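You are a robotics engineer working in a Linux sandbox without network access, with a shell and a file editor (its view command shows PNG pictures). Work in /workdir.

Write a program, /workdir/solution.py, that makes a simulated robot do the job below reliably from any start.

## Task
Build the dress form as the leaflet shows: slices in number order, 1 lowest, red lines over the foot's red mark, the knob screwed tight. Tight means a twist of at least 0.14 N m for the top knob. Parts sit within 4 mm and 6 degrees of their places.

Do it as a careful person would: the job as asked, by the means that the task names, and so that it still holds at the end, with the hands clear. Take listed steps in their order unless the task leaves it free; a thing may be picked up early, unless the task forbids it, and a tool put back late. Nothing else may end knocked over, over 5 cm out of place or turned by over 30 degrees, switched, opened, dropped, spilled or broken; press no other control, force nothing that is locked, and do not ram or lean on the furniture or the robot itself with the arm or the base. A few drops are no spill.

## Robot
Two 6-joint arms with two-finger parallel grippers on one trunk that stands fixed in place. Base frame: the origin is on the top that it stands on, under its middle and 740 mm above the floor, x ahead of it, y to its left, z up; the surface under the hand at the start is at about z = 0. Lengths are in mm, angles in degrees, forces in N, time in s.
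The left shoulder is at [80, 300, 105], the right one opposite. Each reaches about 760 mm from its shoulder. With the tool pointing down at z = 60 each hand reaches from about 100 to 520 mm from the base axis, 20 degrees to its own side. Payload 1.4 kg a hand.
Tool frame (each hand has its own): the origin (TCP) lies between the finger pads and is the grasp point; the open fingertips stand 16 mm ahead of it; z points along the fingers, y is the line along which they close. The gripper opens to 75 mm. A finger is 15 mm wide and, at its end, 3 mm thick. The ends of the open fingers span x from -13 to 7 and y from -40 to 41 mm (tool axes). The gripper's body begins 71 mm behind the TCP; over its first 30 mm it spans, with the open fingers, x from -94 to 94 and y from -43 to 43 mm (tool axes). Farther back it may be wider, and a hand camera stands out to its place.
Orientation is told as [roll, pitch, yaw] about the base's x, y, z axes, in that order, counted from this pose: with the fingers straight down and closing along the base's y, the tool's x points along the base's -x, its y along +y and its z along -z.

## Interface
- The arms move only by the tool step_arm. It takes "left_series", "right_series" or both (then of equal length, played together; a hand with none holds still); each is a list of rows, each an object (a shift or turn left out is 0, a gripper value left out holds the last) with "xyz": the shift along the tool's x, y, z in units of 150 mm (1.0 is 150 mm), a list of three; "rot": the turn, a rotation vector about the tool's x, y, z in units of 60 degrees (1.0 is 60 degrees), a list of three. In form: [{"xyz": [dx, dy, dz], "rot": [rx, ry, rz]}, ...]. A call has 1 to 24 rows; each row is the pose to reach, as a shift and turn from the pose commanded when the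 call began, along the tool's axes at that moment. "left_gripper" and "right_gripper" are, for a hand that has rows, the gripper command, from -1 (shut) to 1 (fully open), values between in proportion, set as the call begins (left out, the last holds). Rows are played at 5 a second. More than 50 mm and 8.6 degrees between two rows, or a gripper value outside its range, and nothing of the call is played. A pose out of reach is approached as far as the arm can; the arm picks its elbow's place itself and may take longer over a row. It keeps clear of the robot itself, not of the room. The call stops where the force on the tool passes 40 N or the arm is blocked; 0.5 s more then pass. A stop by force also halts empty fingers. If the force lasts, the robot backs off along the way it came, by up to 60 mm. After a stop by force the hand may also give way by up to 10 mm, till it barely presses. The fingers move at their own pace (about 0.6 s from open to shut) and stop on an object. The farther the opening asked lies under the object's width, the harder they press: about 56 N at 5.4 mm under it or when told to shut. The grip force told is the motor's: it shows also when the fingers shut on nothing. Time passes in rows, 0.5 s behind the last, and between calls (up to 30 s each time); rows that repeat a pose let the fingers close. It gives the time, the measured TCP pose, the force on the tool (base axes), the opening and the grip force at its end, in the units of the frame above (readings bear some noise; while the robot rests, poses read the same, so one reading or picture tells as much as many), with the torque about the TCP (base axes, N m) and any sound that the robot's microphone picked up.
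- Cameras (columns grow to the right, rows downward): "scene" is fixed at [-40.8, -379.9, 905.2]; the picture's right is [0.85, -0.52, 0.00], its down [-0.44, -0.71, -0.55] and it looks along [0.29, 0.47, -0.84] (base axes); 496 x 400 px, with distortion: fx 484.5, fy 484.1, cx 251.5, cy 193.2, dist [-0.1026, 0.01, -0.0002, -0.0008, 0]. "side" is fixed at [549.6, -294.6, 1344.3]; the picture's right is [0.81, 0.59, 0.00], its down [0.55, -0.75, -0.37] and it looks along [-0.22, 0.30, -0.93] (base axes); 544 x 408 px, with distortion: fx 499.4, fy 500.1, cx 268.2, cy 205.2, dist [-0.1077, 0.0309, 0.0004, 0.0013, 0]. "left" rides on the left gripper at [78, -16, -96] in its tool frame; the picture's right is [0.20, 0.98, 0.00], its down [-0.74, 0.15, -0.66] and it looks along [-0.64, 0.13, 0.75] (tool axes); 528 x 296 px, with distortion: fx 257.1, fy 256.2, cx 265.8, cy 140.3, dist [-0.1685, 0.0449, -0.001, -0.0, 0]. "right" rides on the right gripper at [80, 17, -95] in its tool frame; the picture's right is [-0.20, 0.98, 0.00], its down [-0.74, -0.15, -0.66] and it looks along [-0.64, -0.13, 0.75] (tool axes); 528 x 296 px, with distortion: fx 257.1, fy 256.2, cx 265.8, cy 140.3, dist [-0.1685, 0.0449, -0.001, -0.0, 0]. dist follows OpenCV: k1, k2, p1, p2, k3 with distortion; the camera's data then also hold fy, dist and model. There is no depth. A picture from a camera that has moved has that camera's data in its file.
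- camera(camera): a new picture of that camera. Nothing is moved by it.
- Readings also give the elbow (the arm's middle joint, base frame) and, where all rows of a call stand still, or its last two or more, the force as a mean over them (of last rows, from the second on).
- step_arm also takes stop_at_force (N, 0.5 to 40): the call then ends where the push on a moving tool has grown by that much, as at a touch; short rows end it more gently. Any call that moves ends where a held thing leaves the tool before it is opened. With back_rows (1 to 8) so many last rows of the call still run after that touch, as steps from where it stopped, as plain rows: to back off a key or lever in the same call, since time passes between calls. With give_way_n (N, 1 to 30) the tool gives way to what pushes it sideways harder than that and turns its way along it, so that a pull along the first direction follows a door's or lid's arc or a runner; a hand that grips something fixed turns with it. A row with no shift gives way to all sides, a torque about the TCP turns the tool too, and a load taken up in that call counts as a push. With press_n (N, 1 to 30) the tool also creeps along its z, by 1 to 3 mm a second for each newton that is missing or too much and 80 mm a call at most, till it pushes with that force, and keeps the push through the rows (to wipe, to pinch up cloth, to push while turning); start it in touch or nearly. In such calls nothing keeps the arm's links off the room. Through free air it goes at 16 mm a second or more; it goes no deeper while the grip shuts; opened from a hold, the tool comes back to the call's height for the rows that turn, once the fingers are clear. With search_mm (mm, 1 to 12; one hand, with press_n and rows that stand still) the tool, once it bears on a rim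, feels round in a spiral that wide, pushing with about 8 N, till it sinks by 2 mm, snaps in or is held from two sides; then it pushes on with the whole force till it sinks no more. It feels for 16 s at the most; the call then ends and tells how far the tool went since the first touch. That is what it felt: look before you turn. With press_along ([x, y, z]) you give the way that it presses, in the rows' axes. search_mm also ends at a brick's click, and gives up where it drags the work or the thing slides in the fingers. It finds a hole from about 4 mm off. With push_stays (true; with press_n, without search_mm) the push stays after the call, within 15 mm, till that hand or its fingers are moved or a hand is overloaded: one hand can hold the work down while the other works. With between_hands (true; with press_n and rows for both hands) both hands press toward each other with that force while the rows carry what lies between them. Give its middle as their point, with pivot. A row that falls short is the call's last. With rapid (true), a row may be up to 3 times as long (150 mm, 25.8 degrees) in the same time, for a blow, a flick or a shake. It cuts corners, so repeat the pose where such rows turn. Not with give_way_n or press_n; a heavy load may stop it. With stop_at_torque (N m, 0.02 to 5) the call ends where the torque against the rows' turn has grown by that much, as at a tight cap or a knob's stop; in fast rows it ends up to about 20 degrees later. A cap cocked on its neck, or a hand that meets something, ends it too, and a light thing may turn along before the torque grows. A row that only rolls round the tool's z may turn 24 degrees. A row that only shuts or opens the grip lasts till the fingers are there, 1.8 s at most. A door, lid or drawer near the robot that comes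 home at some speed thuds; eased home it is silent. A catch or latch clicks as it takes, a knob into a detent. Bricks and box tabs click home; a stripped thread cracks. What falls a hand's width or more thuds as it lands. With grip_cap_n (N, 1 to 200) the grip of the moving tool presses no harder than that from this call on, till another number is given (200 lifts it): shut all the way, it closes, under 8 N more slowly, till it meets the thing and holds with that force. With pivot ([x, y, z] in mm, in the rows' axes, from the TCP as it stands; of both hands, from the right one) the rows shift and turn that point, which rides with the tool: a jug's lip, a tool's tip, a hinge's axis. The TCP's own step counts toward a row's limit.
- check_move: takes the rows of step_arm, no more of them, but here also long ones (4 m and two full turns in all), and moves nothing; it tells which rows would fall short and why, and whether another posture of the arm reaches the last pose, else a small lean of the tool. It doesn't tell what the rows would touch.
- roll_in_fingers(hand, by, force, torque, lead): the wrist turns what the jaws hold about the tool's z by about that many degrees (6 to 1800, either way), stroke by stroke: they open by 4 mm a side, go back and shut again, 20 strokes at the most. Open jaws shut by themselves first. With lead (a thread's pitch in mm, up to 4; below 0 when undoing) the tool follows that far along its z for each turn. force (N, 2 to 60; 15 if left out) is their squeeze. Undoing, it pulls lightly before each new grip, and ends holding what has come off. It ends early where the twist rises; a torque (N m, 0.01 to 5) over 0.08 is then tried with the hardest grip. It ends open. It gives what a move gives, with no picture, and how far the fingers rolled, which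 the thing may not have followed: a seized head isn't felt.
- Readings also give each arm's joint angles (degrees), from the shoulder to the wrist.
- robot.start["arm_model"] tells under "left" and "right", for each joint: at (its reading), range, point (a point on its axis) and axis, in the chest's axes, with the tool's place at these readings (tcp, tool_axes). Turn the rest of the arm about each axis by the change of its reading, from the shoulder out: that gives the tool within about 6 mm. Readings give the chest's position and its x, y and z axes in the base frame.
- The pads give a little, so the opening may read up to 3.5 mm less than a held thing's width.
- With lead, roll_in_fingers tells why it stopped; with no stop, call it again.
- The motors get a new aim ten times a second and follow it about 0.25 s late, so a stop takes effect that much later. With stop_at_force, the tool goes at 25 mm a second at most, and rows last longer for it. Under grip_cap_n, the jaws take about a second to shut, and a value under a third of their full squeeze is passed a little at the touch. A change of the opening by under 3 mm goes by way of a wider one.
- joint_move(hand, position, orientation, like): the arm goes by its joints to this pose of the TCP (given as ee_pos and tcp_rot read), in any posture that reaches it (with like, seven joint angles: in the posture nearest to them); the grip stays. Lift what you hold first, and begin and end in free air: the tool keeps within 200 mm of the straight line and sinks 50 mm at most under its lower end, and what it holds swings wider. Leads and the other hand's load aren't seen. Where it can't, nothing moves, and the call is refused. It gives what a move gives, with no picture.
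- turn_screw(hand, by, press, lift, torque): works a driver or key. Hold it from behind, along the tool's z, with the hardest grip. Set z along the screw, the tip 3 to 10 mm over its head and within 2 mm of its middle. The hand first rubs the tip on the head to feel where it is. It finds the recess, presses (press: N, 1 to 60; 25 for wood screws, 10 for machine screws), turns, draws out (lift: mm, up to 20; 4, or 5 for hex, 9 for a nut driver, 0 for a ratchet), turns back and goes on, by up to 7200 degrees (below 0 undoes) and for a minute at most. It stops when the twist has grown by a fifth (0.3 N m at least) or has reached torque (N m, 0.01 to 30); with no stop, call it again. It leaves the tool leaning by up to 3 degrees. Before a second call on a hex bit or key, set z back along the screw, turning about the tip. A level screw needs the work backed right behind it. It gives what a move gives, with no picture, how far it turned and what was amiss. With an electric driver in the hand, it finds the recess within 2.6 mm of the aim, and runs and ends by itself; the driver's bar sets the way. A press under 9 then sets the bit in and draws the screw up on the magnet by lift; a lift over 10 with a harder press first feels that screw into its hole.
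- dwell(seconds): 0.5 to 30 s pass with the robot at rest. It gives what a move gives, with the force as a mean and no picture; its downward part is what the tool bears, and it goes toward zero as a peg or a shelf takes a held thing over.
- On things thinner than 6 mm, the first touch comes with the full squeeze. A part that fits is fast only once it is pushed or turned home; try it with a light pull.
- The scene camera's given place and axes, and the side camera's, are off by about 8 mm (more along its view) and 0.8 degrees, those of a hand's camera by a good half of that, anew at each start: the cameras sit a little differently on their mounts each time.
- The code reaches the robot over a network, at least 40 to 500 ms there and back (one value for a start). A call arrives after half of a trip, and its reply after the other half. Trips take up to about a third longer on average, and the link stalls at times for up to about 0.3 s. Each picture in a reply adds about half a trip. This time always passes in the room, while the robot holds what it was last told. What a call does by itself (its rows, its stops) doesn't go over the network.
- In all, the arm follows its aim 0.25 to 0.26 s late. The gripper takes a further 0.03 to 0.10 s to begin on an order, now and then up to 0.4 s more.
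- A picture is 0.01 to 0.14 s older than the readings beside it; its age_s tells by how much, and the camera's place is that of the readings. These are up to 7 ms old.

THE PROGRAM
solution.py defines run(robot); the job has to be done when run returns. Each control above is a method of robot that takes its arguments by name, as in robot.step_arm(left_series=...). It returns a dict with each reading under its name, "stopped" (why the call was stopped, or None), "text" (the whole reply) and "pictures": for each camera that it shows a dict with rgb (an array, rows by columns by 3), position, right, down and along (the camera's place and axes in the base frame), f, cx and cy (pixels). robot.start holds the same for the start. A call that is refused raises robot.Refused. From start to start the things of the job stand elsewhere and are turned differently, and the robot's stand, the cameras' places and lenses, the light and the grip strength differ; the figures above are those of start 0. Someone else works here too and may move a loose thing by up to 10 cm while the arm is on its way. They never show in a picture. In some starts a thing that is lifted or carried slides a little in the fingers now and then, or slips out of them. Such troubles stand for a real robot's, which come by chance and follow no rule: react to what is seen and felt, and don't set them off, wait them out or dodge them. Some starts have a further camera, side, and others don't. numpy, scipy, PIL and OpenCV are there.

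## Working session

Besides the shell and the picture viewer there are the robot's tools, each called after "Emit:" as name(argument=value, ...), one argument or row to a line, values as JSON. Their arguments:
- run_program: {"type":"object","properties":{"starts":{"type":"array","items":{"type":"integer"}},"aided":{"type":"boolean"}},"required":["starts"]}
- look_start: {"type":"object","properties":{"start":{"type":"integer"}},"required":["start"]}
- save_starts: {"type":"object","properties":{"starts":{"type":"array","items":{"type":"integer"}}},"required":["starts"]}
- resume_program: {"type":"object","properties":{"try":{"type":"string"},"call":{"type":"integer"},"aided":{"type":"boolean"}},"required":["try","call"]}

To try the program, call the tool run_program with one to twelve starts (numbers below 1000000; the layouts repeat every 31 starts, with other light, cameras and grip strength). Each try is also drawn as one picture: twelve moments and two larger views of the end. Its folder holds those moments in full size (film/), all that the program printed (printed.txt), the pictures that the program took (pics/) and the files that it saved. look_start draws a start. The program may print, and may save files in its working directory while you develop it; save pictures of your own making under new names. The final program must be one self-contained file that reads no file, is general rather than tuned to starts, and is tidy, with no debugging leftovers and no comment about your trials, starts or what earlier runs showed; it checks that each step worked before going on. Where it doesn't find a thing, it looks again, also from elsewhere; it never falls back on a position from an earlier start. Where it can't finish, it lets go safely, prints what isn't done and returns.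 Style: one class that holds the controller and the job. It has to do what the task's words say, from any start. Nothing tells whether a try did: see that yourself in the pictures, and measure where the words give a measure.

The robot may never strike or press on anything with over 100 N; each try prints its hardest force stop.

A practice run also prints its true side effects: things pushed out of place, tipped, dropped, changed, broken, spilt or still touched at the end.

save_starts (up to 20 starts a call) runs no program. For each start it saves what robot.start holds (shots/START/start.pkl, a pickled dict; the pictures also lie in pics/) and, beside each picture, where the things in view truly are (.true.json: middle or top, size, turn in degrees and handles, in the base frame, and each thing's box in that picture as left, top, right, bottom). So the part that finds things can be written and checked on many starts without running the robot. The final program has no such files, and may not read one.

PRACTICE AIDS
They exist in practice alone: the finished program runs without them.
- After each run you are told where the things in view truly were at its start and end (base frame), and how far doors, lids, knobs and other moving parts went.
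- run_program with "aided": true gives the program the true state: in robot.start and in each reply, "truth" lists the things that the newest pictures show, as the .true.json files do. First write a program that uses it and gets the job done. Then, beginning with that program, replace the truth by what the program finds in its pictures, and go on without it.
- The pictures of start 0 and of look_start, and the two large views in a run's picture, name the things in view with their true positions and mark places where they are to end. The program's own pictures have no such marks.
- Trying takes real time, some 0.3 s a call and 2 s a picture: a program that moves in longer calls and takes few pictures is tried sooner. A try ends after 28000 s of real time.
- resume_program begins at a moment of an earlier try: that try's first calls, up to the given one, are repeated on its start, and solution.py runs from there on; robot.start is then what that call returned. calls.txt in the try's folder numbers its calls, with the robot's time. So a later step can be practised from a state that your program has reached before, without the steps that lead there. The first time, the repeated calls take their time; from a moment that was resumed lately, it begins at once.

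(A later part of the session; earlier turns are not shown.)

```bash
cd /workdir; cat src/d_see.py
```

```text
    # ---------------------------------------------------------------- the filter

    def start_filter(self):
        """The state holds both arms' errors, then x, y and yaw of each thing."""
        count = len(ARM_ERRORS)
        self.slots = {hand: np.arange(count) + count * k for k, hand in enumerate(SIDE)}
        self.slots.update({name: np.arange(3) + 2 * count + 3 * k for k, name in enumerate(THINGS)})
        self.state = np.zeros(2 * count + 3 * len(THINGS))
        self.spread = np.eye(len(self.state))
        self.mount, self.posture = {}, {}
        for hand in SIDE:
            point, axes = self.read_pose(hand)
            place, turn = self.given_pose(self.reading["pictures"][hand])
            self.mount[hand] = (place - point) @ axes, axes.T @ turn
            self.posture[hand] = self.joints(hand)
            # The readings are about right near the rest pose, so the base's shift offsets the joints' there.
            q = self.nominal_joints(hand, np.array([400, 300 * SIDE[hand], 120]), FINGERS_DOWN)
            mix = np.diag(ARM_ERRORS)
            mix[12:15, :6] = (self.chain(hand, q)[0] - self.chain(hand, q + np.diag(ARM_ERRORS[:6]))[0]).T
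            self.spread[np.ix_(self.slots[hand], self.slots[hand])] = mix @ mix.T

    def errors(self, hand):
        return self.state[self.slots[hand]]

    def place(self, name):
        """Where a thing's base is, and its axes."""
        x, y, yaw = self.state[self.slots[name]]
        return np.array([x, y, 0]), rot(2, yaw)

    def put(self, name, place, doubt):
        """Gives a thing a new x, y and yaw, good to so many mm and degrees."""
        slots = self.slots[name]
        self.state[slots] = place
        self.spread[slots] = self.spread[:, slots] = 0
        self.spread[slots, slots] = np.square(doubt)
        self.known.add(name)

    def unsettle(self, name, doubt):
        """Allows for a thing having shifted and turned by about so many mm and degrees."""
        self.spread[self.slots[name], self.slots[name]] += np.square(doubt)

    def fade(self, hand, q):
        """Forgets the errors that held only near the arm's last posture."""
        slots = self.slots[hand][-6:]
        kept = np.exp(-length(q - self.posture[hand]) / 40)
        self.posture[hand] = q
        self.state[slots] *= kept
        self.spread[slots] *= kept
        self.spread[:, slots] *= kept
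        self.spread[slots, slots] += (1 - kept ** 2) * ARM_ERRORS[-6:] ** 2

    def camera_mount(self, hand, errors=None):
        errors = self.errors(hand) if errors is None else errors
        place, turn = self.mount[hand]
        return place + errors[..., 6:9], from_rotvec(errors[..., 9:12]) @ turn

    def camera_pose(self, view, errors=None):
        point, axes = self.true_chain(view.hand, view.q, errors, view.way)[:2]
        place, turn = self.camera_mount(view.hand, errors)
        return point + apply(axes, place), axes @ turn

    def relative(self, view, name):
        """Pose of a thing or of the tool in the camera's frame, and how it changes with the state."""
        on_foot = name in ["tool", "rod"] + self.stacked
        slots = np.r_[self.slots[view.hand], self.slots["foot" if on_foot else name]]
        states = self.state[slots] + 1e-3 * np.eye(len(slots) + 1, len(slots), -1)
        if name == "tool":
            camera, turn = self.camera_mount(view.hand, states[:, :-3])
            points, axes = apply(inverse(turn), -camera), inverse(turn)
        else:
            height = ROD_TOP if name == "rod" else self.seat(name) if on_foot else 0
            camera, turn = self.camera_pose(view, states[:, :-3])
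            points = apply(inverse(turn), states[:, -3:] * [1, 1, 0] + height * UP - camera)
            axes = inverse(turn) @ rot(2, states[:, -1])
        jacobian = np.zeros((6, len(self.state)))
        jacobian[:, slots] = 1e3 * np.c_[points[1:] - points[0], to_rotvec(axes[1:] @ axes[0].T)].T
        return points[0], axes[0], jacobian

    def learn(self, jacobian, found, floor):
        """Kalman update with a fit's information; floor is the spread that no count of edges can beat."""
        shared = self.spread @ jacobian.T
        gain = shared @ np.linalg.inv(np.eye(6) + found.information @ (jacobian @ shared + floor))
        self.state += gain @ found.pull
        self.spread -= gain @ found.information @ shared.T
        self.spread = (self.spread + self.spread.T) / 2

    # ---------------------------------------------------------------- pictures

    @staticmethod
    def given_pose(picture):
        turn = Rotation.from_matrix(np.array([picture["right"], picture["down"], picture["along"]]).T)
        return np.array(picture["position"], float), turn.as_matrix()

    @staticmethod
    def project(view, points):
        """Pixels of points in the camera's frame; those far out of sight land far outside the picture."""
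        lens = view.picture
        k1, k2, p1, p2, k3 = lens["dist"]
        x, y = np.moveaxis(np.clip(points[..., :2] / np.maximum(points[..., 2:], 1), -2, 2), -1, 0)
        r = x * x + y * y
        bend = 1 + np.minimum(r, 2.2) * (k1 + np.minimum(r, 2.2) * (k2 + r * k3))
        return np.stack([lens["f"] * (x * bend + 2 * p1 * x * y + p2 * (r + 2 * x * x)) + lens["cx"],
                         lens["fy"] * (y * bend + p1 * (r + 2 * y * y) + 2 * p2 * x * y) + lens["cy"]], -1)

    @staticmethod
    def sample(image, pixels, outside=0):
        grid = pixels.reshape(-1, pixels.shape[-2], 2).astype(np.float32)
        values = cv2.remap(image, grid, None, cv2.INTER_LINEAR, borderValue=(outside,) * 4)
        return values.reshape(pixels.shape[:-1] + image.shape[2:])

    def look(self, hand):
        """A new picture of a hand's camera, with its edge directions and the depth of the hand in it."""
        picture = self.robot.camera(camera=hand)["pictures"][hand]
        place, turn = self.given_pose(picture)
        axes = turn @ self.mount[hand][1].T
        view = SimpleNamespace(hand=hand, picture=picture, way=self.way[hand].copy(), opening=self.opening(hand),
                               q=self.nominal_joints(hand, place - axes @ self.mount[hand][0], axes),
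                               light=picture["rgb"].astype(np.float32) / 255)
        tone = cv2.GaussianBlur(np.log(view.light + 0.08), (0, 0), 0.7)
        dy, dx = np.gradient(tone, axis=(0, 1))
        power = (dx * dx + dy * dy).mean(-1) + 0.018 ** 2
        view.directions = np.dstack([(dx * dx - dy * dy).mean(-1) / power, 2 * (dx * dy).mean(-1) / power,
                                     dx.mean(-1) / np.sqrt(power), dy.mean(-1) / np.sqrt(power)])
        view.hand_depth = np.full(power.shape, 1e4, np.float32)
        view.hand_depth[-62:, 85:450] = 1
        point, axes, _ = self.relative(view, "tool")
        self.draw(view, view.hand_depth, self.fingers(view.opening), point, axes)
        view.finger_depth, held = view.hand_depth.copy(), self.held[hand]
        if held:
            self.draw(view, view.hand_depth, self.shapes[held.name], held.point, held.axes)
        return view

    def fingers(self, opening):
        return self.joined([(self.shapes["finger", side], [0, side * opening / 2, 0]) for side in (1, -1)])

    @staticmethod
    def joined(pieces):
        """One shape out of shapes and their shifts."""
        ends = np.array([1, 1, 0, 0])[:, None]
        return SimpleNamespace(faces=np.concatenate([shape.faces + shift for shape, shift in pieces]),
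                               normals=np.concatenate([shape.normals for shape, _ in pieces]),
                               edges=np.concatenate([shape.edges + ends * shift for shape, shift in pieces]),
                               kinds=np.concatenate([shape.kinds for shape, _ in pieces]))

    def draw(self, view, depth, shape, point, axes):
        """Enters a shape, posed in the camera's frame, in a depth map."""
        faces = point + shape.faces @ axes.T
        faces = faces[((shape.normals @ axes.T * faces[:, 0]).sum(-1) < 0) & (faces[..., 2].min(1) > 15)]
        far = faces[..., 2].max(1)
        corners = np.round(8 * self.project(view, faces)).astype(np.int32)
        layer = np.full_like(depth, 1e4)
        for face in np.argsort(-far):
            cv2.fillConvexPoly(layer, corners[face], float(far[face]), cv2.LINE_8, 3)
        return np.minimum(depth, layer, out=depth)

    def visible_edges(self, view, shape, point, axes, cover):
        """The edges in sight: pixel, direction across, weight, whether dark on that side, motion with the pose."""
        edges = shape.edges @ axes.T
        facing = (edges[:, 2:] * (point + edges[:, :1])).sum(-1) < 0
        shown = (facing[:, 0] != facing[:, 1]) | (facing[:, 0] & (shape.kinds > 0))
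        ends, marked = point + edges[shown, :2], shape.kinds[shown] == 2
        middle = ends.mean(1)
        pixels = self.project(view, middle)
        run = np.diff(self.project(view, ends), axis=1)[:, 0]
        own = cv2.dilate(self.draw(view, np.full_like(cover, 1e4), shape, point, axes), np.ones((3, 3)))
        depth = np.minimum(own, cv2.erode(cover, np.ones((5, 5)), borderValue=0))
        column, row = np.clip(np.round(pixels), 0, np.array(depth.shape[::-1]) - 1).astype(int).T
        seen = (depth[row, column] > middle[:, 2] - 1) & (middle[:, 2] > 30)
        steps = np.concatenate([np.broadcast_to(np.eye(3), (len(middle), 3, 3)),
                                np.radians(np.cross(np.eye(3), (middle - point)[:, None]))], 1)
        motion = (self.project(view, middle[:, None] + 0.01 * steps) - pixels[:, None]) / 0.01
        weight = np.minimum(length(run) / 3, 1.5)
        return SimpleNamespace(pixels=pixels[seen], across=unit(run[seen, ::-1] * [1, -1]), weight=weight[seen],
                               marked=marked[seen], motion=motion[seen], share=weight[seen].sum() / (weight.sum() + 1))

    def agreement(self, view, edges, changes):
        """How well the picture's edges follow these after each change of pose, from about 0 to 1."""
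        x, y = edges.across.T
        wanted = np.where(edges.marked, [0 * x, 0 * x, -x, -y], [x * x - y * y, 2 * x * y, 0 * x, 0 * x]) * edges.weight
        found = self.sample(view.directions, edges.pixels + np.tensordot(changes, edges.motion, (1, 1)))
        return found.reshape(len(changes), -1) @ wanted.T.ravel().astype(np.float32) / edges.weight.sum()

    def edge_offsets(self, view, edges, change, reach):
        """For each edge, how far across it the picture has one, and how clear that is."""
        steps = np.arange(-8, 8.1, 0.5)
        expected = (change @ edges.motion)
        lines = (edges.pixels + expected)[:, None] + steps[:, None] * edges.across[:, None]
        along = (edges.across[:, ::-1] * [1, -1])[:, None]
        light = sum(self.sample(view.light, lines + k * along) for k in (-1, 0, 1)) / 3
        slope = ndimage.gaussian_filter1d(light, 1.2, axis=1, order=1) * 2
        size = length(slope)
        contrast = size / (length(light) + 0.15)
        peak = (size >= np.roll(size, 1, 1)) & (size > np.roll(size, -1, 1)) & (np.abs(steps) < 7)
        peak &= ~edges.marked[:, None] | (slope.sum(-1) < 0)
        clear = peak * contrast ** 2 / (contrast ** 2 + 0.025 ** 2)
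        best = np.clip(np.argmax(clear * np.exp(-(steps / reach) ** 2 / 2), 1), 1, len(steps) - 2)
        rows = np.arange(len(best))
        before, top, after = (size[rows, best + k] for k in (-1, 0, 1))
        fine = np.clip((after - before) / (2 * (2 * top - before - after) + 1e-9), -0.5, 0.5)
        return steps[best] + fine / 2 + (expected * edges.across).sum(-1), clear[rows, best]

    def fit(self, view, shape, point, axes, spread, cover):
        """Moves a shape onto the picture's edges, from a pose with this spread. None if too little is in sight.

        The result has the pose, a score, and the picture's information and pull on a change of the given pose.
        """
        def edges_at(change):
            return self.visible_edges(view, shape, point + change[:3], from_rotvec(change[3:]) @ axes, cover)

        edges = edges_at(np.zeros(6))
        if edges.weight.sum() < 8:
            return None
        spread = spread + 1e-4 * np.eye(6)
        root, stiffness = np.linalg.cholesky(spread), np.linalg.inv(spread)
        tries = np.zeros((1, 6))
        for scale in (1.3, 0.4, 0.15):
            tries = np.vstack([tries, (tries[:, None] + scale * self.random.normal(size=(1, 500 // len(tries), 6)))
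                              .reshape(-1, 6)])
            tries = tries[np.argsort(0.004 * (tries ** 2).sum(-1) - self.agreement(view, edges, tries @ root.T))[:8]]
        change = root @ tries[0]
        for reach in (2.0, 1.3, 1.0):
            edges = edges_at(change)
            if edges.weight.sum() < 8:
                return None
            lever = apply(edges.motion, edges.across)
            offsets, clear = self.edge_offsets(view, edges, np.zeros(6), reach)
            offsets += lever @ change
            for _ in range(4):
                match = clear / (1 + ((offsets - lever @ change) / (0.6 * reach)) ** 2)
                weight = edges.weight * match / 0.6 ** 2
                information, pull = lever.T * weight @ lever, lever.T @ (weight * offsets)
                change = np.linalg.solve(information + stiffness, pull)
        return SimpleNamespace(point=point + change[:3], axes=from_rotvec(change[3:]) @ axes, change=change,
                               information=information, pull=pull, share=edges.share, edges=edges,
                               score=np.average(match, weights=edges.weight),
                               agreement=self.agreement(view, edges, np.zeros((1, 6)))[0])
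```

```bash
cd /workdir; cat src/e_find.py
```

```text
    # ---------------------------------------------------------------- finding things

    def observe(self, view, name):
        """Looks for a thing where it is believed to be and learns from it. Gives the fit, if it is in sight."""
        self.fade(view.hand, view.q)
        point, axes, jacobian = self.relative(view, name)
        if not (0.5 * length(point) < point[2] < 600 and length(self.project(view, point) - [264, 148]) < 290):
            return None
        if name == "rod":
            # Its shiny faces may vanish against the background, so they tell nothing sure about its yaw.
            jacobian[:, self.slots["foot"][2]] = 0
        floor = np.diag([0.15, 0.15, 0.2 + 0.004 * point[2], 0.7, 0.7, 0.7]) ** 2
        expected = jacobian @ self.spread @ jacobian.T + floor
        slack = np.diag([1, 1, 1, 0.3, 0.3, 0.3]) ** 2
        found = self.fit(view, self.shapes[name], point, axes, expected + slack, self.cover(view, name))
        on_table = name in self.known and name not in self.stacked
        if found is None or found.share < {"foot": 0.3, "rod": 0.06}.get(name, 0.55 if on_table else 0.12):
            return None
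        change = np.linalg.solve(np.linalg.inv(expected) + found.information, found.pull)
        found.surprise = np.sqrt(change @ np.linalg.solve(expected, change))
        found.good = found.score > 0.4 and found.agreement > 0.4 and found.surprise < 6
        if found.good:
            self.learn(jacobian, found, floor)
        return found

    def observe_fingers(self, view):
        """Learns from the fingers' outline how the camera sits on the hand."""
        point, axes, jacobian = self.relative(view, "tool")
        floor = np.diag([0.3, 0.3, 0.8, 0.5, 0.5, 0.5]) ** 2
        cover = np.full_like(view.hand_depth, 1e4)
        cover[-80:] = 1
        found = self.fit(view, self.fingers(view.opening), point, axes, jacobian @ self.spread @ jacobian.T + floor, cover)
        if found and found.score > 0.5:
            self.learn(jacobian, found, floor)
        return found

    def cover(self, view, name):
        """Depth of what may hide a thing: the hand, its load, and the form as far as it is built."""
        depth = view.hand_depth.copy()
        for other in ["foot", "rod"] + self.stacked if "foot" in self.known else []:
            if other != name:
                self.draw(view, depth, self.shapes[other], *self.relative(view, other)[:2])
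        return depth

    def from_above(self, view, height, step):
        """A view laid out on a level plane, y growing with the row: colours, where they are valid, and the grid."""
        x, y = (np.arange(0, size, step, np.float32) + low for low, size in zip(ROOM_CORNER[:2], ROOM_SIZE))
        grid = np.dstack(np.broadcast_arrays(x, y[:, None], np.float32(height))).astype(np.float32)
        camera, turn = self.camera_pose(view)
        points = (grid - np.float32(camera)) @ np.float32(turn)
        pixels = self.project(view, points)
        free = np.float32(cv2.erode(view.hand_depth, np.ones((7, 7))) > 1e3)
        valid = (self.sample(free, pixels) > 0.99) & (length(points) < 2.6 * (camera[2] - height))
        colour = self.sample(view.light, pixels)
        colour[~valid] = np.median(view.light, (0, 1))
        return colour, valid, grid

    @staticmethod
    def peaks(response, count, apart):
        """Rows and columns of the highest local maxima."""
        row, column = np.nonzero((response == cv2.dilate(response, np.ones((apart, apart)))) & (response > 0))
        best = np.argsort(-response[row, column])[:count]
        return list(zip(row[best], column[best]))

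    def spot_slices(self, view):
        """The slices that a view shows, known by their marks: name, place, yaw and likeness."""
        colour, valid, grid = self.from_above(view, SLICE_HEIGHT, 1.5)
        detail = self.markings(colour)
        inner, outer = (cv2.GaussianBlur(colour[..., 0], (0, 0), size) for size in (1.7, 4))
        holes = (outer - inner) * outer
        spots = [(column + dx, row + dy) for row, column in self.peaks(holes * valid, 25, 5)
                 for dx in (-0.5, 0.0, 0.5) for dy in (-0.5, 0.0, 0.5)]
        if not spots:
            return []
        layers = cv2.split(detail)
        patches = np.array([np.dstack([cv2.getRectSubPix(layer, (65, 65), spot) for layer in layers]).ravel()
                            for spot in spots])
        patterns, weights = self.patterns
        likeness = patches @ patterns.T / np.sqrt(patches ** 2 @ weights.T + 1e-6)
        camera, turn = self.camera_pose(view)
        sightings = []
        while likeness.max() > 0.53:
            spot, pattern = np.unravel_index(np.argmax(likeness), likeness.shape)
            point = grid[0, 0] + np.r_[1.5 * np.array(spots[spot]), 0]
            sightings.append(SimpleNamespace(name=SLICES[pattern // 72], place=np.r_[point[:2], 5 * (pattern % 72)],
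                                             likeness=likeness.max(), view=view, ray=unit(point - camera) @ turn))
            likeness[length(np.array(spots) - spots[spot]) < 20] = 0
        return sightings

    def calibrate_roughly(self, views):
        """Fits the arms' errors and the slices' places to the rays along which the slices' holes were seen."""
        start, stiffness = self.state.copy(), np.linalg.inv(self.spread)
        for scales in ((60, 40, 25, 15, 10, 6), (10, 6, 4, 3)):
            sightings = [sighting for view in views for sighting in self.spot_slices(view)]
            for name in {sighting.name for sighting in sightings}:
                own = [sighting for sighting in sightings if sighting.name == name]
                places = np.array([sighting.place for sighting in own])
                support = (length(places[:, None, :2] - places[:, :2]) < 1.5 * scales[0]) @ [s.likeness ** 6 for s in own]
                self.put(name, places[np.argmax(support + [s.likeness / 100 for s in own])], 0)
                stiffness[self.slots[name][:2], self.slots[name][:2]] = 1e-4
                stiffness[self.slots[name][2], self.slots[name][2]] = 1 / 4 ** 2
                start[self.slots[name]] = self.state[self.slots[name]]
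            for scale in scales:
                information, pull = stiffness.copy(), stiffness @ (start - self.state)
                for sighting in sightings:
                    point, axes, jacobian = self.relative(sighting.view, sighting.name)
                    rim = SLICE_HEIGHT * axes[:, 2]
                    across = np.eye(3) - np.outer(sighting.ray, sighting.ray)
                    lever = across @ (jacobian[:3] + np.radians(np.cross(jacobian[3:].T, rim)).T)
                    miss = -across @ (point + rim)
                    weight = 1 / (1 + (length(miss) / scale) ** 2) ** 2 / (0.7 * scale) ** 2
                    information += weight * lever.T @ lever
                    pull += weight * lever.T @ miss
                self.state += np.linalg.solve(information, pull)
        self.spread = np.linalg.inv(information)

    def overhead(self, views):
        """The median of the views, laid out just above the table at 3 mm a pixel; also where that is valid."""
        colours, valid, grids = map(np.array, zip(*(self.from_above(view, 10, 3) for view in views)))
        middle = np.maximum(valid.sum(0) - 1, 0) // 2
        ranked = np.sort(colours + 9 * (~valid & valid.any(0))[..., None], 0)
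        return np.float32(np.take_along_axis(ranked, middle[None, ..., None], 0)[0]), valid.any(0), grids[0]

    @staticmethod
    def busyness(colour):
        """Near 0 where a view from above is as plain as the table, near 1 on outlines."""
        slope = np.square(np.gradient(np.log(colour + 0.08), axis=(0, 1))).sum((0, -1))
        return slope / (slope + 0.08 ** 2)

    def spot_turned(self, name, views, near):
        """Places, not far from the given points, where the views show a circle like the thing's upper rim."""
        radius, height = max(PROFILES[name], key=lambda corner: corner[0] + corner[1] / 4)
        directions = count = 0
        for view in views:
            colour, valid, grid = self.from_above(view, height, 2)
            dy, dx = np.gradient(np.log(colour + 0.08), axis=(0, 1))
            valid = ndimage.binary_erosion(valid)
            power = (dx * dx + dy * dy).mean(-1) + 0.02 ** 2
            directions = directions + np.array([dx * dx - dy * dy, 2 * dx * dy]).mean(-1) * valid / power
            count = count + valid
        y, x = 2 * np.mgrid[-30:31, -30:31]
        ring, angle = np.exp(-((np.hypot(x, y) - radius) / 2) ** 2), 2 * np.arctan2(y, x)
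        response = sum(cv2.filter2D(layer / (count + 0.3), -1, ring * wave)
                       for layer, wave in zip(directions, (np.cos(angle), np.sin(angle))))
        response[length(grid[..., None, :2] - near).min(-1) > 260] = 0
        for other in self.known - set(self.stacked):
            response[length(grid[..., :2] - self.place(other)[0][:2]) < 0.8 * self.shapes[other].radius + 8] = 0
        return [np.r_[grid[spot][:2], 0] for spot in self.peaks(response, 8, 11)]

    def mark_yaw(self, place, views):
        """The foot's yaw, by the redness round its top."""
        yaws = np.arange(0, 360, 3)
        ring = np.r_[place[:2], 0] + rot(2, yaws) @ np.mean(FOOT_MARK, 0)
        redness = 0
        for view in views:
            camera, turn = self.camera_pose(view)
            colour = self.sample(view.light, self.project(view, (ring - camera) @ turn))
            redness = redness + np.maximum(colour[:, 0] - 1.7 * colour[:, 1], 0)
        return yaws[np.argmax(ndimage.gaussian_filter1d(redness, 3, mode="wrap"))]

    def try_place(self, name, place, views):
        """How well the views bear out that a thing is at a place; the filter is left as it was."""
        saved = self.state.copy(), self.spread.copy(), dict(self.posture), set(self.known)
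        self.put(name, place, [4, 4, 5])
        scores = []
        for view in sorted(views, key=lambda view: length(self.relative(view, name)[0])):
            found = self.observe(view, name)
            if found:
                scores.append(found.score * found.agreement * (1 if found.good else 0.5))
            if len(scores) == 5 or (len(scores) == 3 and max(scores) < 0.15):
                break
        place = self.state[self.slots[name]]
        self.state, self.spread, self.posture, self.known = saved
        return sum(scores) / (len(scores) + 0.3), place

    def find(self, name, views, share=0.0):
        """Searches the views for a thing, which must score this share of what it first did. Tells if it was found."""
        self.known.discard(name)
        if name in SLICES:
            places = [seen.place for view in views for seen in self.spot_slices(view) if seen.name == name]
        else:
            places = self.spot_turned(name, views, np.array([self.place(known)[0][:2] for known in self.known]))
        if name == "foot":
            places = [np.r_[place[:2], self.mark_yaw(place, views)] for place in places]
        trials = [self.try_place(name, place, views) for place in places]
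        score, place = max(trials, key=lambda trial: trial[0], default=(0, None))
        if score < max(0.25, share * self.first_scores.get(name, 0)):
            return False
        self.first_scores.setdefault(name, score)
        self.put(name, place, [2, 2, 4])
        for view in views:
            self.observe(view, name)
        return True

    def tall_points(self, views):
        """Points on whatever stands up from the table, from features that two views share."""
        features = []
        for view in views:
            lens = view.picture
            keys, looks = cv2.SIFT_create(800).detectAndCompute(lens["rgb"], np.uint8(view.hand_depth > 1e3))
            if len(keys) > 10:
                matrix = np.array([[lens["f"], 0, lens["cx"]], [0, lens["fy"], lens["cy"]], [0, 0, 1]])
                flat = cv2.undistortPoints(cv2.KeyPoint_convert(keys), matrix, np.array(lens["dist"]))[:, 0]
                camera, turn = self.camera_pose(view)
                features.append((camera, unit(np.c_[flat, np.ones(len(flat))]) @ turn.T, unit(looks)))
        points = [np.zeros((0, 3))]
        for (camera, rays, looks), (camera2, rays2, looks2) in itertools.combinations(features, 2):
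            unlike = 1 - looks @ looks2.T
            best, second = np.partition(unlike, 1, 1)[:, :2].T
            rays2 = rays2[unlike.argmin(1)]
            normal = np.cross(rays, rays2)
            depth = (np.cross(camera2 - camera, rays2) * normal).sum(-1) / (length(normal) ** 2 + 1e-9)
            met = (best < 0.5 * second) & (np.abs(unit(normal) @ (camera2 - camera)) < 2) & (length(normal) > 0.15)
            points.append((camera + depth[:, None] * rays)[met & (depth > 100)])
        points = np.vstack(points)
        points = points[(points[:, 2] > 30) & (points[:, 2] < 290)]
        return points[cKDTree(points).query_ball_point(points, 30, return_length=True) > 3]

    def map_room(self, views):
        """Maps the free table, and the distance of every point from what else is there."""
        colour, valid, grid = self.overhead(views)
        beside = np.min([length(grid[..., :2] - [x, y]) - radius for x, y, radius, _ in self.posts()[len(ROBOT_POSTS):]], 0)
        colour = cv2.medianBlur(colour, 5)
        ratio = np.log((colour + 0.08) / (np.median(colour[(beside > 12) & (beside < 30)], 0) + 0.08))
        table = ((self.busyness(colour) < 0.6) & valid & (np.abs(ratio.mean(-1) + 0.2) < 0.47)
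                 & (np.ptp(ratio, axis=-1) < 0.18) | (beside < 12))
        disc = np.hypot(*np.mgrid[-6:7, -6:7]) < 6.5
        regions = ndimage.label(ndimage.binary_erosion(table, disc))[0]
        table = ndimage.binary_dilation(np.isin(regions, regions[beside < 0]) & (regions > 0), disc)
        blobs = ndimage.label(~table)[0]
        table |= (np.bincount(blobs.ravel()) < 200)[blobs]
        size = tuple(ROOM_SIZE[1::-1] // ROOM_CELL)
        self.table = cv2.resize(ndimage.distance_transform_edt(table).T * 3, size, interpolation=cv2.INTER_AREA)
        points = self.tall_points(views)
        points = points[length(np.abs(points[:, :2]) - [60, 300]) > 160]
        cells = np.clip((points[:, :2] - ROOM_CORNER[:2]) // ROOM_CELL, 0, np.array(size[::-1]) - 1).astype(int)
        heights = np.full(self.table.shape, 45.0)
        np.maximum.at(heights, tuple(cells.T), points[:, 2])
        crowded = ndimage.uniform_filter(np.float32(heights > 60), 7) > 0.15
        self.set_room(np.where((self.table < 2) | crowded & (heights > 60), ndimage.maximum_filter(heights, (3, 7)), -100))

    def set_room(self, heights):
        free = np.arange(0, ROOM_SIZE[2], ROOM_CELL) > heights[..., None]
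        self.room = ROOM_CELL * (ndimage.distance_transform_edt(free) - 0.5)

    def posts(self, skip=()):
        """Upright cylinders round the arms' bases, the camera pole and the things: x, y, radius, height."""
        posts = list(ROBOT_POSTS)
        for name in sorted(self.known.union(self.stacked) - set(skip) - {held.name for held in self.held.values() if held}):
            stacked = name in self.stacked
            if stacked and "foot" in skip:
                continue
            shape, (point, axes) = self.shapes[name], self.place("foot" if stacked else name)
            top, width = shape.height + (self.seat(name) if stacked else 0), np.abs(shape.faces[..., 1]).max()
            if name == "foot":
                posts += [(*point[:2], shape.radius, 16), (*point[:2], 20, top), (*point[:2], 7, ROD_TOP)]
            else:
                posts += [(*(point + end * (shape.radius - width) * axes[:, 0])[:2], width + 1, top)
                          for end in ((-1, 0, 1) if name in SLICES else (0,))]
        return np.array(posts)

    def seat(self, name=None):
        """The height at which a part, or else the next one, sits on the rod."""
        below = self.stacked if name is None else PARTS[:PARTS.index(name)]
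        return sum(self.shapes[part].height for part in ["foot"] + below)
```

```bash
cd /workdir; cat src/f_plan.py
```

```text
    # ---------------------------------------------------------------- planning

    def grip_line(self, name, turn):
        """A part's width between the pads when the hand heads so far from its yaw, and the middle of that width."""
        spans = self.shapes[name].spans[np.round(np.asarray(turn) / 5).astype(int) % 72]
        return np.ptp(spans, axis=-1), spans.mean(-1)

    def open_for(self, name, turn=0):
        return min(np.max(self.grip_line(name, turn)[0]) + 18, FULL_OPEN)

    def grasp_pose(self, name, place, turn, tilt, height=0):
        """The tool's pose to grip a part at a place, heading so many degrees from the part's yaw."""
        yaw, turn, tilt, height = np.broadcast_arrays(place[..., 2], turn, tilt, height)
        axes = hand_axes(yaw + turn, tilt)
        tips = FINGER[-1, 0] * axes[..., 2, 2:] + FINGER[-1, 1:3] * axes[..., 2, :1]
        offset = np.stack([np.full(yaw.shape, -2.5), self.grip_line(name, turn)[1],
                           height + TIP_HEIGHTS.get(name, 2.0) - tips.min(-1)], -1)
        return place * [1, 1, 0] + apply(rot(2, yaw + turn), offset), axes

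    def table_margin(self, hand, name, point, axes, opening):
        """The room to come in along the fingers, grip and lift a part; putting it down needs the same."""
        back = -APPROACH * axes[..., 2]
        points = np.stack([point, point + back / 3, point + back, point + APPROACH * UP], -2)
        return self.margin(hand, points, axes[..., None, :, :], opening, [name])

    def pick_margin(self, hand, name, place, turn, tilt):
        return self.table_margin(hand, name, *self.grasp_pose(name, place, turn, tilt), self.open_for(name, turn))

    def rod_margin(self, hand, name, foot, turn, tilt):
        """The room to bring a part over the rod and down it."""
        heights = np.array([ROD_TOP + 15, max(self.seat(name), ROD_TOP - 85)])
        points, axes = self.grasp_pose(name, foot[..., None, :], np.asarray(turn)[..., None],
                                       np.asarray(tilt)[..., None], heights)
        return self.margin(hand, points, axes, self.open_for(name), [name, "foot"])

    @staticmethod
    def turns(name, step=10):
        """A slice is gripped across its depth, a turned part from any side."""
        return np.arange(0, 360, 180 if name in SLICES else step)

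    def rod_grasps(self, hand, name, places, foot, step=10):
        """Margins by place, turn and tilt of the grips with which a part can also go on the rod."""
        turns = self.turns(name, step)[:, None]
        at_rod = self.rod_margin(hand, name, foot, turns, ROD_TILTS)
        at_rod = at_rod if name in SLICES else at_rod.max(0)
        return np.minimum(self.pick_margin(hand, name, places[..., None, None, :], turns, ROD_TILTS), at_rod)

    def plan_grasp(self, name):
        """A turn and tilt for the building hand to take a part straight to the rod, if there is one."""
        place, turns = self.state[self.slots[name]], self.turns(name)
        margins = self.rod_grasps(self.builder, name, place, self.state[self.slots["foot"]])
        aside = np.abs(wrap(place[2] + turns - self.radial(self.builder, place)))[:, None]
        turn, tilt = np.unravel_index(np.argmax(np.minimum(margins, 12) - aside / 60 - ROD_TILTS / 10), margins.shape)
        return (turns[turn], ROD_TILTS[tilt]) if margins[turn, tilt] > 2.5 else None

    def free_spots(self, name, gap):
        """Points on the table among the parts' places where a thing has this gap all round."""
        cells = np.argwhere(self.table > self.shapes[name].radius + 12)
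        spots = ROOM_CORNER[:2] + ROOM_CELL * (cells + 0.5)
        posts = self.posts([name])
        posts[:, 2] += 35 * (posts[:, 3] > 100)
        free = (length(spots[:, None] - posts[:, :2]) - posts[:, 2]).min(1) > self.shapes[name].radius + gap
        return spots[free & (length(spots[:, None] - self.first_places).min(1) < 130)]

    def waiting_places(self, name):
        """Free places for a part, and what each is worth for taking it on to the rod; the best come first."""
        spots = self.free_spots(name, 12)
        if not len(spots):
            raise Trouble(f"there is no room on the table for the {name}")
        places = np.c_[spots[self.random.integers(len(spots), size=500)], self.random.uniform(0, 360, 500)]
        onward = self.rod_grasps(self.builder, name, places, self.state[self.slots["foot"]], 90).max((1, 2))
        order = np.argsort(-onward)
        worth = np.clip(onward, -15, 10) - 8 * (onward < 4) - length((places - self.state[self.slots[name]])[:, :2]) / 100
        return places[order], worth[order]

    def plan_move(self, name, places, worths):
        """A hand, turn and tilt to take a part up with, so that it can be laid at one of these places."""
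        place, count = self.state[self.slots[name]], max(60, (worths > -4).sum())
        grips, plans = [], []
        for hand, turn in itertools.product(self.fit_hands(), range(0, 360, 15)):
            if self.grip_line(name, turn)[0] < FULL_OPEN - 8:
                skew = abs(self.skew(name, turn))
                margins = np.minimum(self.pick_margin(hand, name, place, turn, TABLE_TILTS), 10)
                ease = margins - 4 * (skew > 0) - skew / 30 - np.abs(TABLE_TILTS - 15) / 20
                grips += [(ease[k], margins[k], hand, turn, TABLE_TILTS[k]) for k in np.argsort(-ease)[:3]]
        for ease, margin, hand, turn, tilt in sorted(grips, reverse=True)[:12]:
            room = np.minimum(self.pick_margin(hand, name, places[:count], turn, tilt), margin)
            worth = worths[:count] + ease - margin + room - 20 * (room < min(margin, 2)) - 20 * (room < 2)
            plans.append((worth.max(), room[np.argmax(worth)], hand, turn, tilt))
        _, room, *plan = max(plans, key=lambda plan: plan[0])
        if room < -16:
            raise Trouble(f"no hand can get at the {name}")
        return plan

    @staticmethod
    def skew(name, turn):
        """How far a grip is from the one across a slice's depth."""
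        return wrap(2 * turn) / 2 * (name in SLICES)

    def fit_hands(self):
        """The hands whose errors are known well enough to work with."""
        return [hand for hand in SIDE if np.sqrt(self.spread.diagonal()[self.slots[hand][3:6]]).max() < 1.5]

    def foot_grasp_pose(self, way, turn, tilt):
        """The tool's pose on the rod when the foot has changed its x, y and yaw and been lifted by so much."""
        foot = self.state[self.slots["foot"]] + way[..., :3]
        return foot * [1, 1, 0] + (FOOT_GRIP_HEIGHT + way[..., 3:]) * UP, hand_axes(foot[..., 2] + turn, tilt)

    def plan_foot_stroke(self, goal):
        """The grip on the rod that takes the foot nearest to its goal: hand, turn, tilt, and the foot's way.

        The way is a row of changes of x, y and yaw and of lifts. A grip may be skew: the rod turns to meet it.
        """
        foot = self.state[self.slots["foot"]]
        wanted, far = wrap(goal[2] - foot[2]), length((goal - foot)[:2])
        turn, skew, tilt, swing, shift = (grid.ravel() for grid in np.meshgrid(
            range(0, 360, 90), [-18, 0, 18], [38, 46, 60], np.r_[-80:81:10, wanted], [0, 1] if far > 10 else [0]))
        swing = np.where(swing == wanted, np.clip(wanted - skew, -80, 80), swing)
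        shares = np.clip(np.linspace(-0.2, 1.2, 8), 0, 1)
        ways = np.dstack([np.outer(shift, shares)[..., None] * (goal - foot)[:2], skew[:, None] + np.outer(swing, shares),
                          np.outer(shift, [0] + 6 * [FOOT_LIFT] + [0])])
        points, axes = self.foot_grasp_pose(ways[:, [0, *range(8), 7]], turn[:, None], tilt[:, None])
        points[:, [0, -1]] -= APPROACH * axes[..., 2][:, [0, -1]]
        gain = shift * (far + 30) - np.abs(wrap(wanted - skew - swing)) - np.abs(skew) / 2 - tilt / 8
        plans = []
        for hand in self.fit_hands():
            margins = self.margin(hand, points, axes, ROD_OPENING, ["foot"])
            worth = gain + 12 * np.minimum(margins, 5) - 30 * (hand != self.builder) + 3 * self.random.random(len(gain))
            best = np.argmax(worth)
            plans.append((worth[best], margins[best], hand, turn[best], tilt[best], ways[best]))
        _, room, *plan = max(plans, key=lambda plan: plan[0])
        if room < 0:
            raise Trouble("no hand can get at the rod")
        return plan

    def plan_foot(self):
        """Chooses the building hand, and a place and yaw for the foot at which that hand can work the rod."""
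        foot = self.state[self.slots["foot"]]
        spots = self.free_spots("foot", 10)
        posts = self.posts(["foot"])
        gaps = length(np.linspace(foot[:2], spots, 12)[..., None, :] - posts[:, :2]) - posts[:, 2] - self.shapes["foot"].radius
        scrapes = np.maximum(np.minimum(gaps[0], 4) - gaps, 0).max((0, 2))
        chosen = np.argsort(scrapes + length(spots - foot[:2]) / 20 + self.random.uniform(0, 20, len(spots)))[:120]
        spots, scrapes = np.vstack([foot[:2], spots[chosen]]), np.r_[0, scrapes[chosen]][:, None]
        moved = length(spots - foot[:2])[:, None]
        loose = [name for name in PARTS if name in self.known and name not in self.stacked]
        plans = []
        for hand in self.fit_hands():
            direct = {name: self.pick_margin(hand, name, self.state[self.slots[name]], self.turns(name, 30)[:, None],
                                             ROD_TILTS[1:3]).max(-1) > 3 for name in loose}
            facing = np.c_[spots, self.radial(hand, spots)]
            sweep = (self.rod_margin(hand, "knob", facing[:, None], np.arange(-40, 41, 10), ROD_TILTS[2]) > 3).sum(1)
            for turn in (0, 180):
                yaws = np.c_[np.full(len(spots), foot[2]), facing[:, 2:] - turn + np.array([-15, 0, 15])]
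                places = np.dstack([np.repeat(spots[:, None], 4, 1), yaws])
                room = self.rod_margin(hand, SLICES[0], places[..., None, :], turn, ROD_TILTS[1:3])
                turned = np.abs(wrap(yaws - foot[2]))
                regrips = sum(not (ok[turn // 180] if name in SLICES else ok.any()) for name, ok in direct.items())
                worth = (2 * np.minimum(room, [8, 14]).mean(-1) + 1.5 * np.minimum(sweep, 8)[:, None] - regrips / 2
                         - 6 * (moved > 0) - moved / 60 - scrapes - 2 * (turned > 0) - turned / 90)
                plans.append((worth.max(), hand, places.reshape(-1, 3)[np.argmax(worth)]))
        return max(plans, key=lambda plan: plan[0])[1:]

    def viewpoints(self, hand, target, distance, tilts):
        """Joint readings, with their headings, that show a point just beyond the fingertips."""
        heading, tilt = (grid.ravel() for grid in np.meshgrid(np.arange(-100, 101, 10), tilts))
        heading = heading + self.radial(hand, target)
        axes = hand_axes(heading, tilt)
        for share in (1, 0.85, 0.7):
            sight = self.mount[hand][0] + share * distance * np.array([-0.43, 0.1 * SIDE[hand], 0.897])
            points = (target - apply(axes, sight))[:, None]
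            good = (self.margin(hand, points, axes[:, None], FULL_OPEN) > 14) & (points[:, 0, 2] > 75)
            if good.sum() > 5:
                break
        return self.joints_for(hand, points[good, 0], axes[good]), heading[good]

    def knob_arc(self):
        """The tool's poses, clockwise round the knob, over the widest arc that the building hand can sweep."""
        foot = self.state[self.slots["foot"]]
        turns = self.radial(self.builder, foot) - foot[2] + KNOB_STEP * np.arange(6, -7, -1)
        arcs = []
        for tilt in ROD_TILTS:
            runs = ndimage.label(self.rod_margin(self.builder, "knob", foot, turns, tilt) > 2)[0]
            arcs += [(turns[runs == run], tilt) for run in range(1, runs.max() + 1)]
        turns, tilt = max(arcs, key=lambda arc: len(arc[0]), default=([], 0))
        if len(turns) < 3:
            raise Trouble("the hand has no room to turn the knob")
        return self.grasp_pose("knob", foot, turns, tilt, self.seat("knob") + 2)
```

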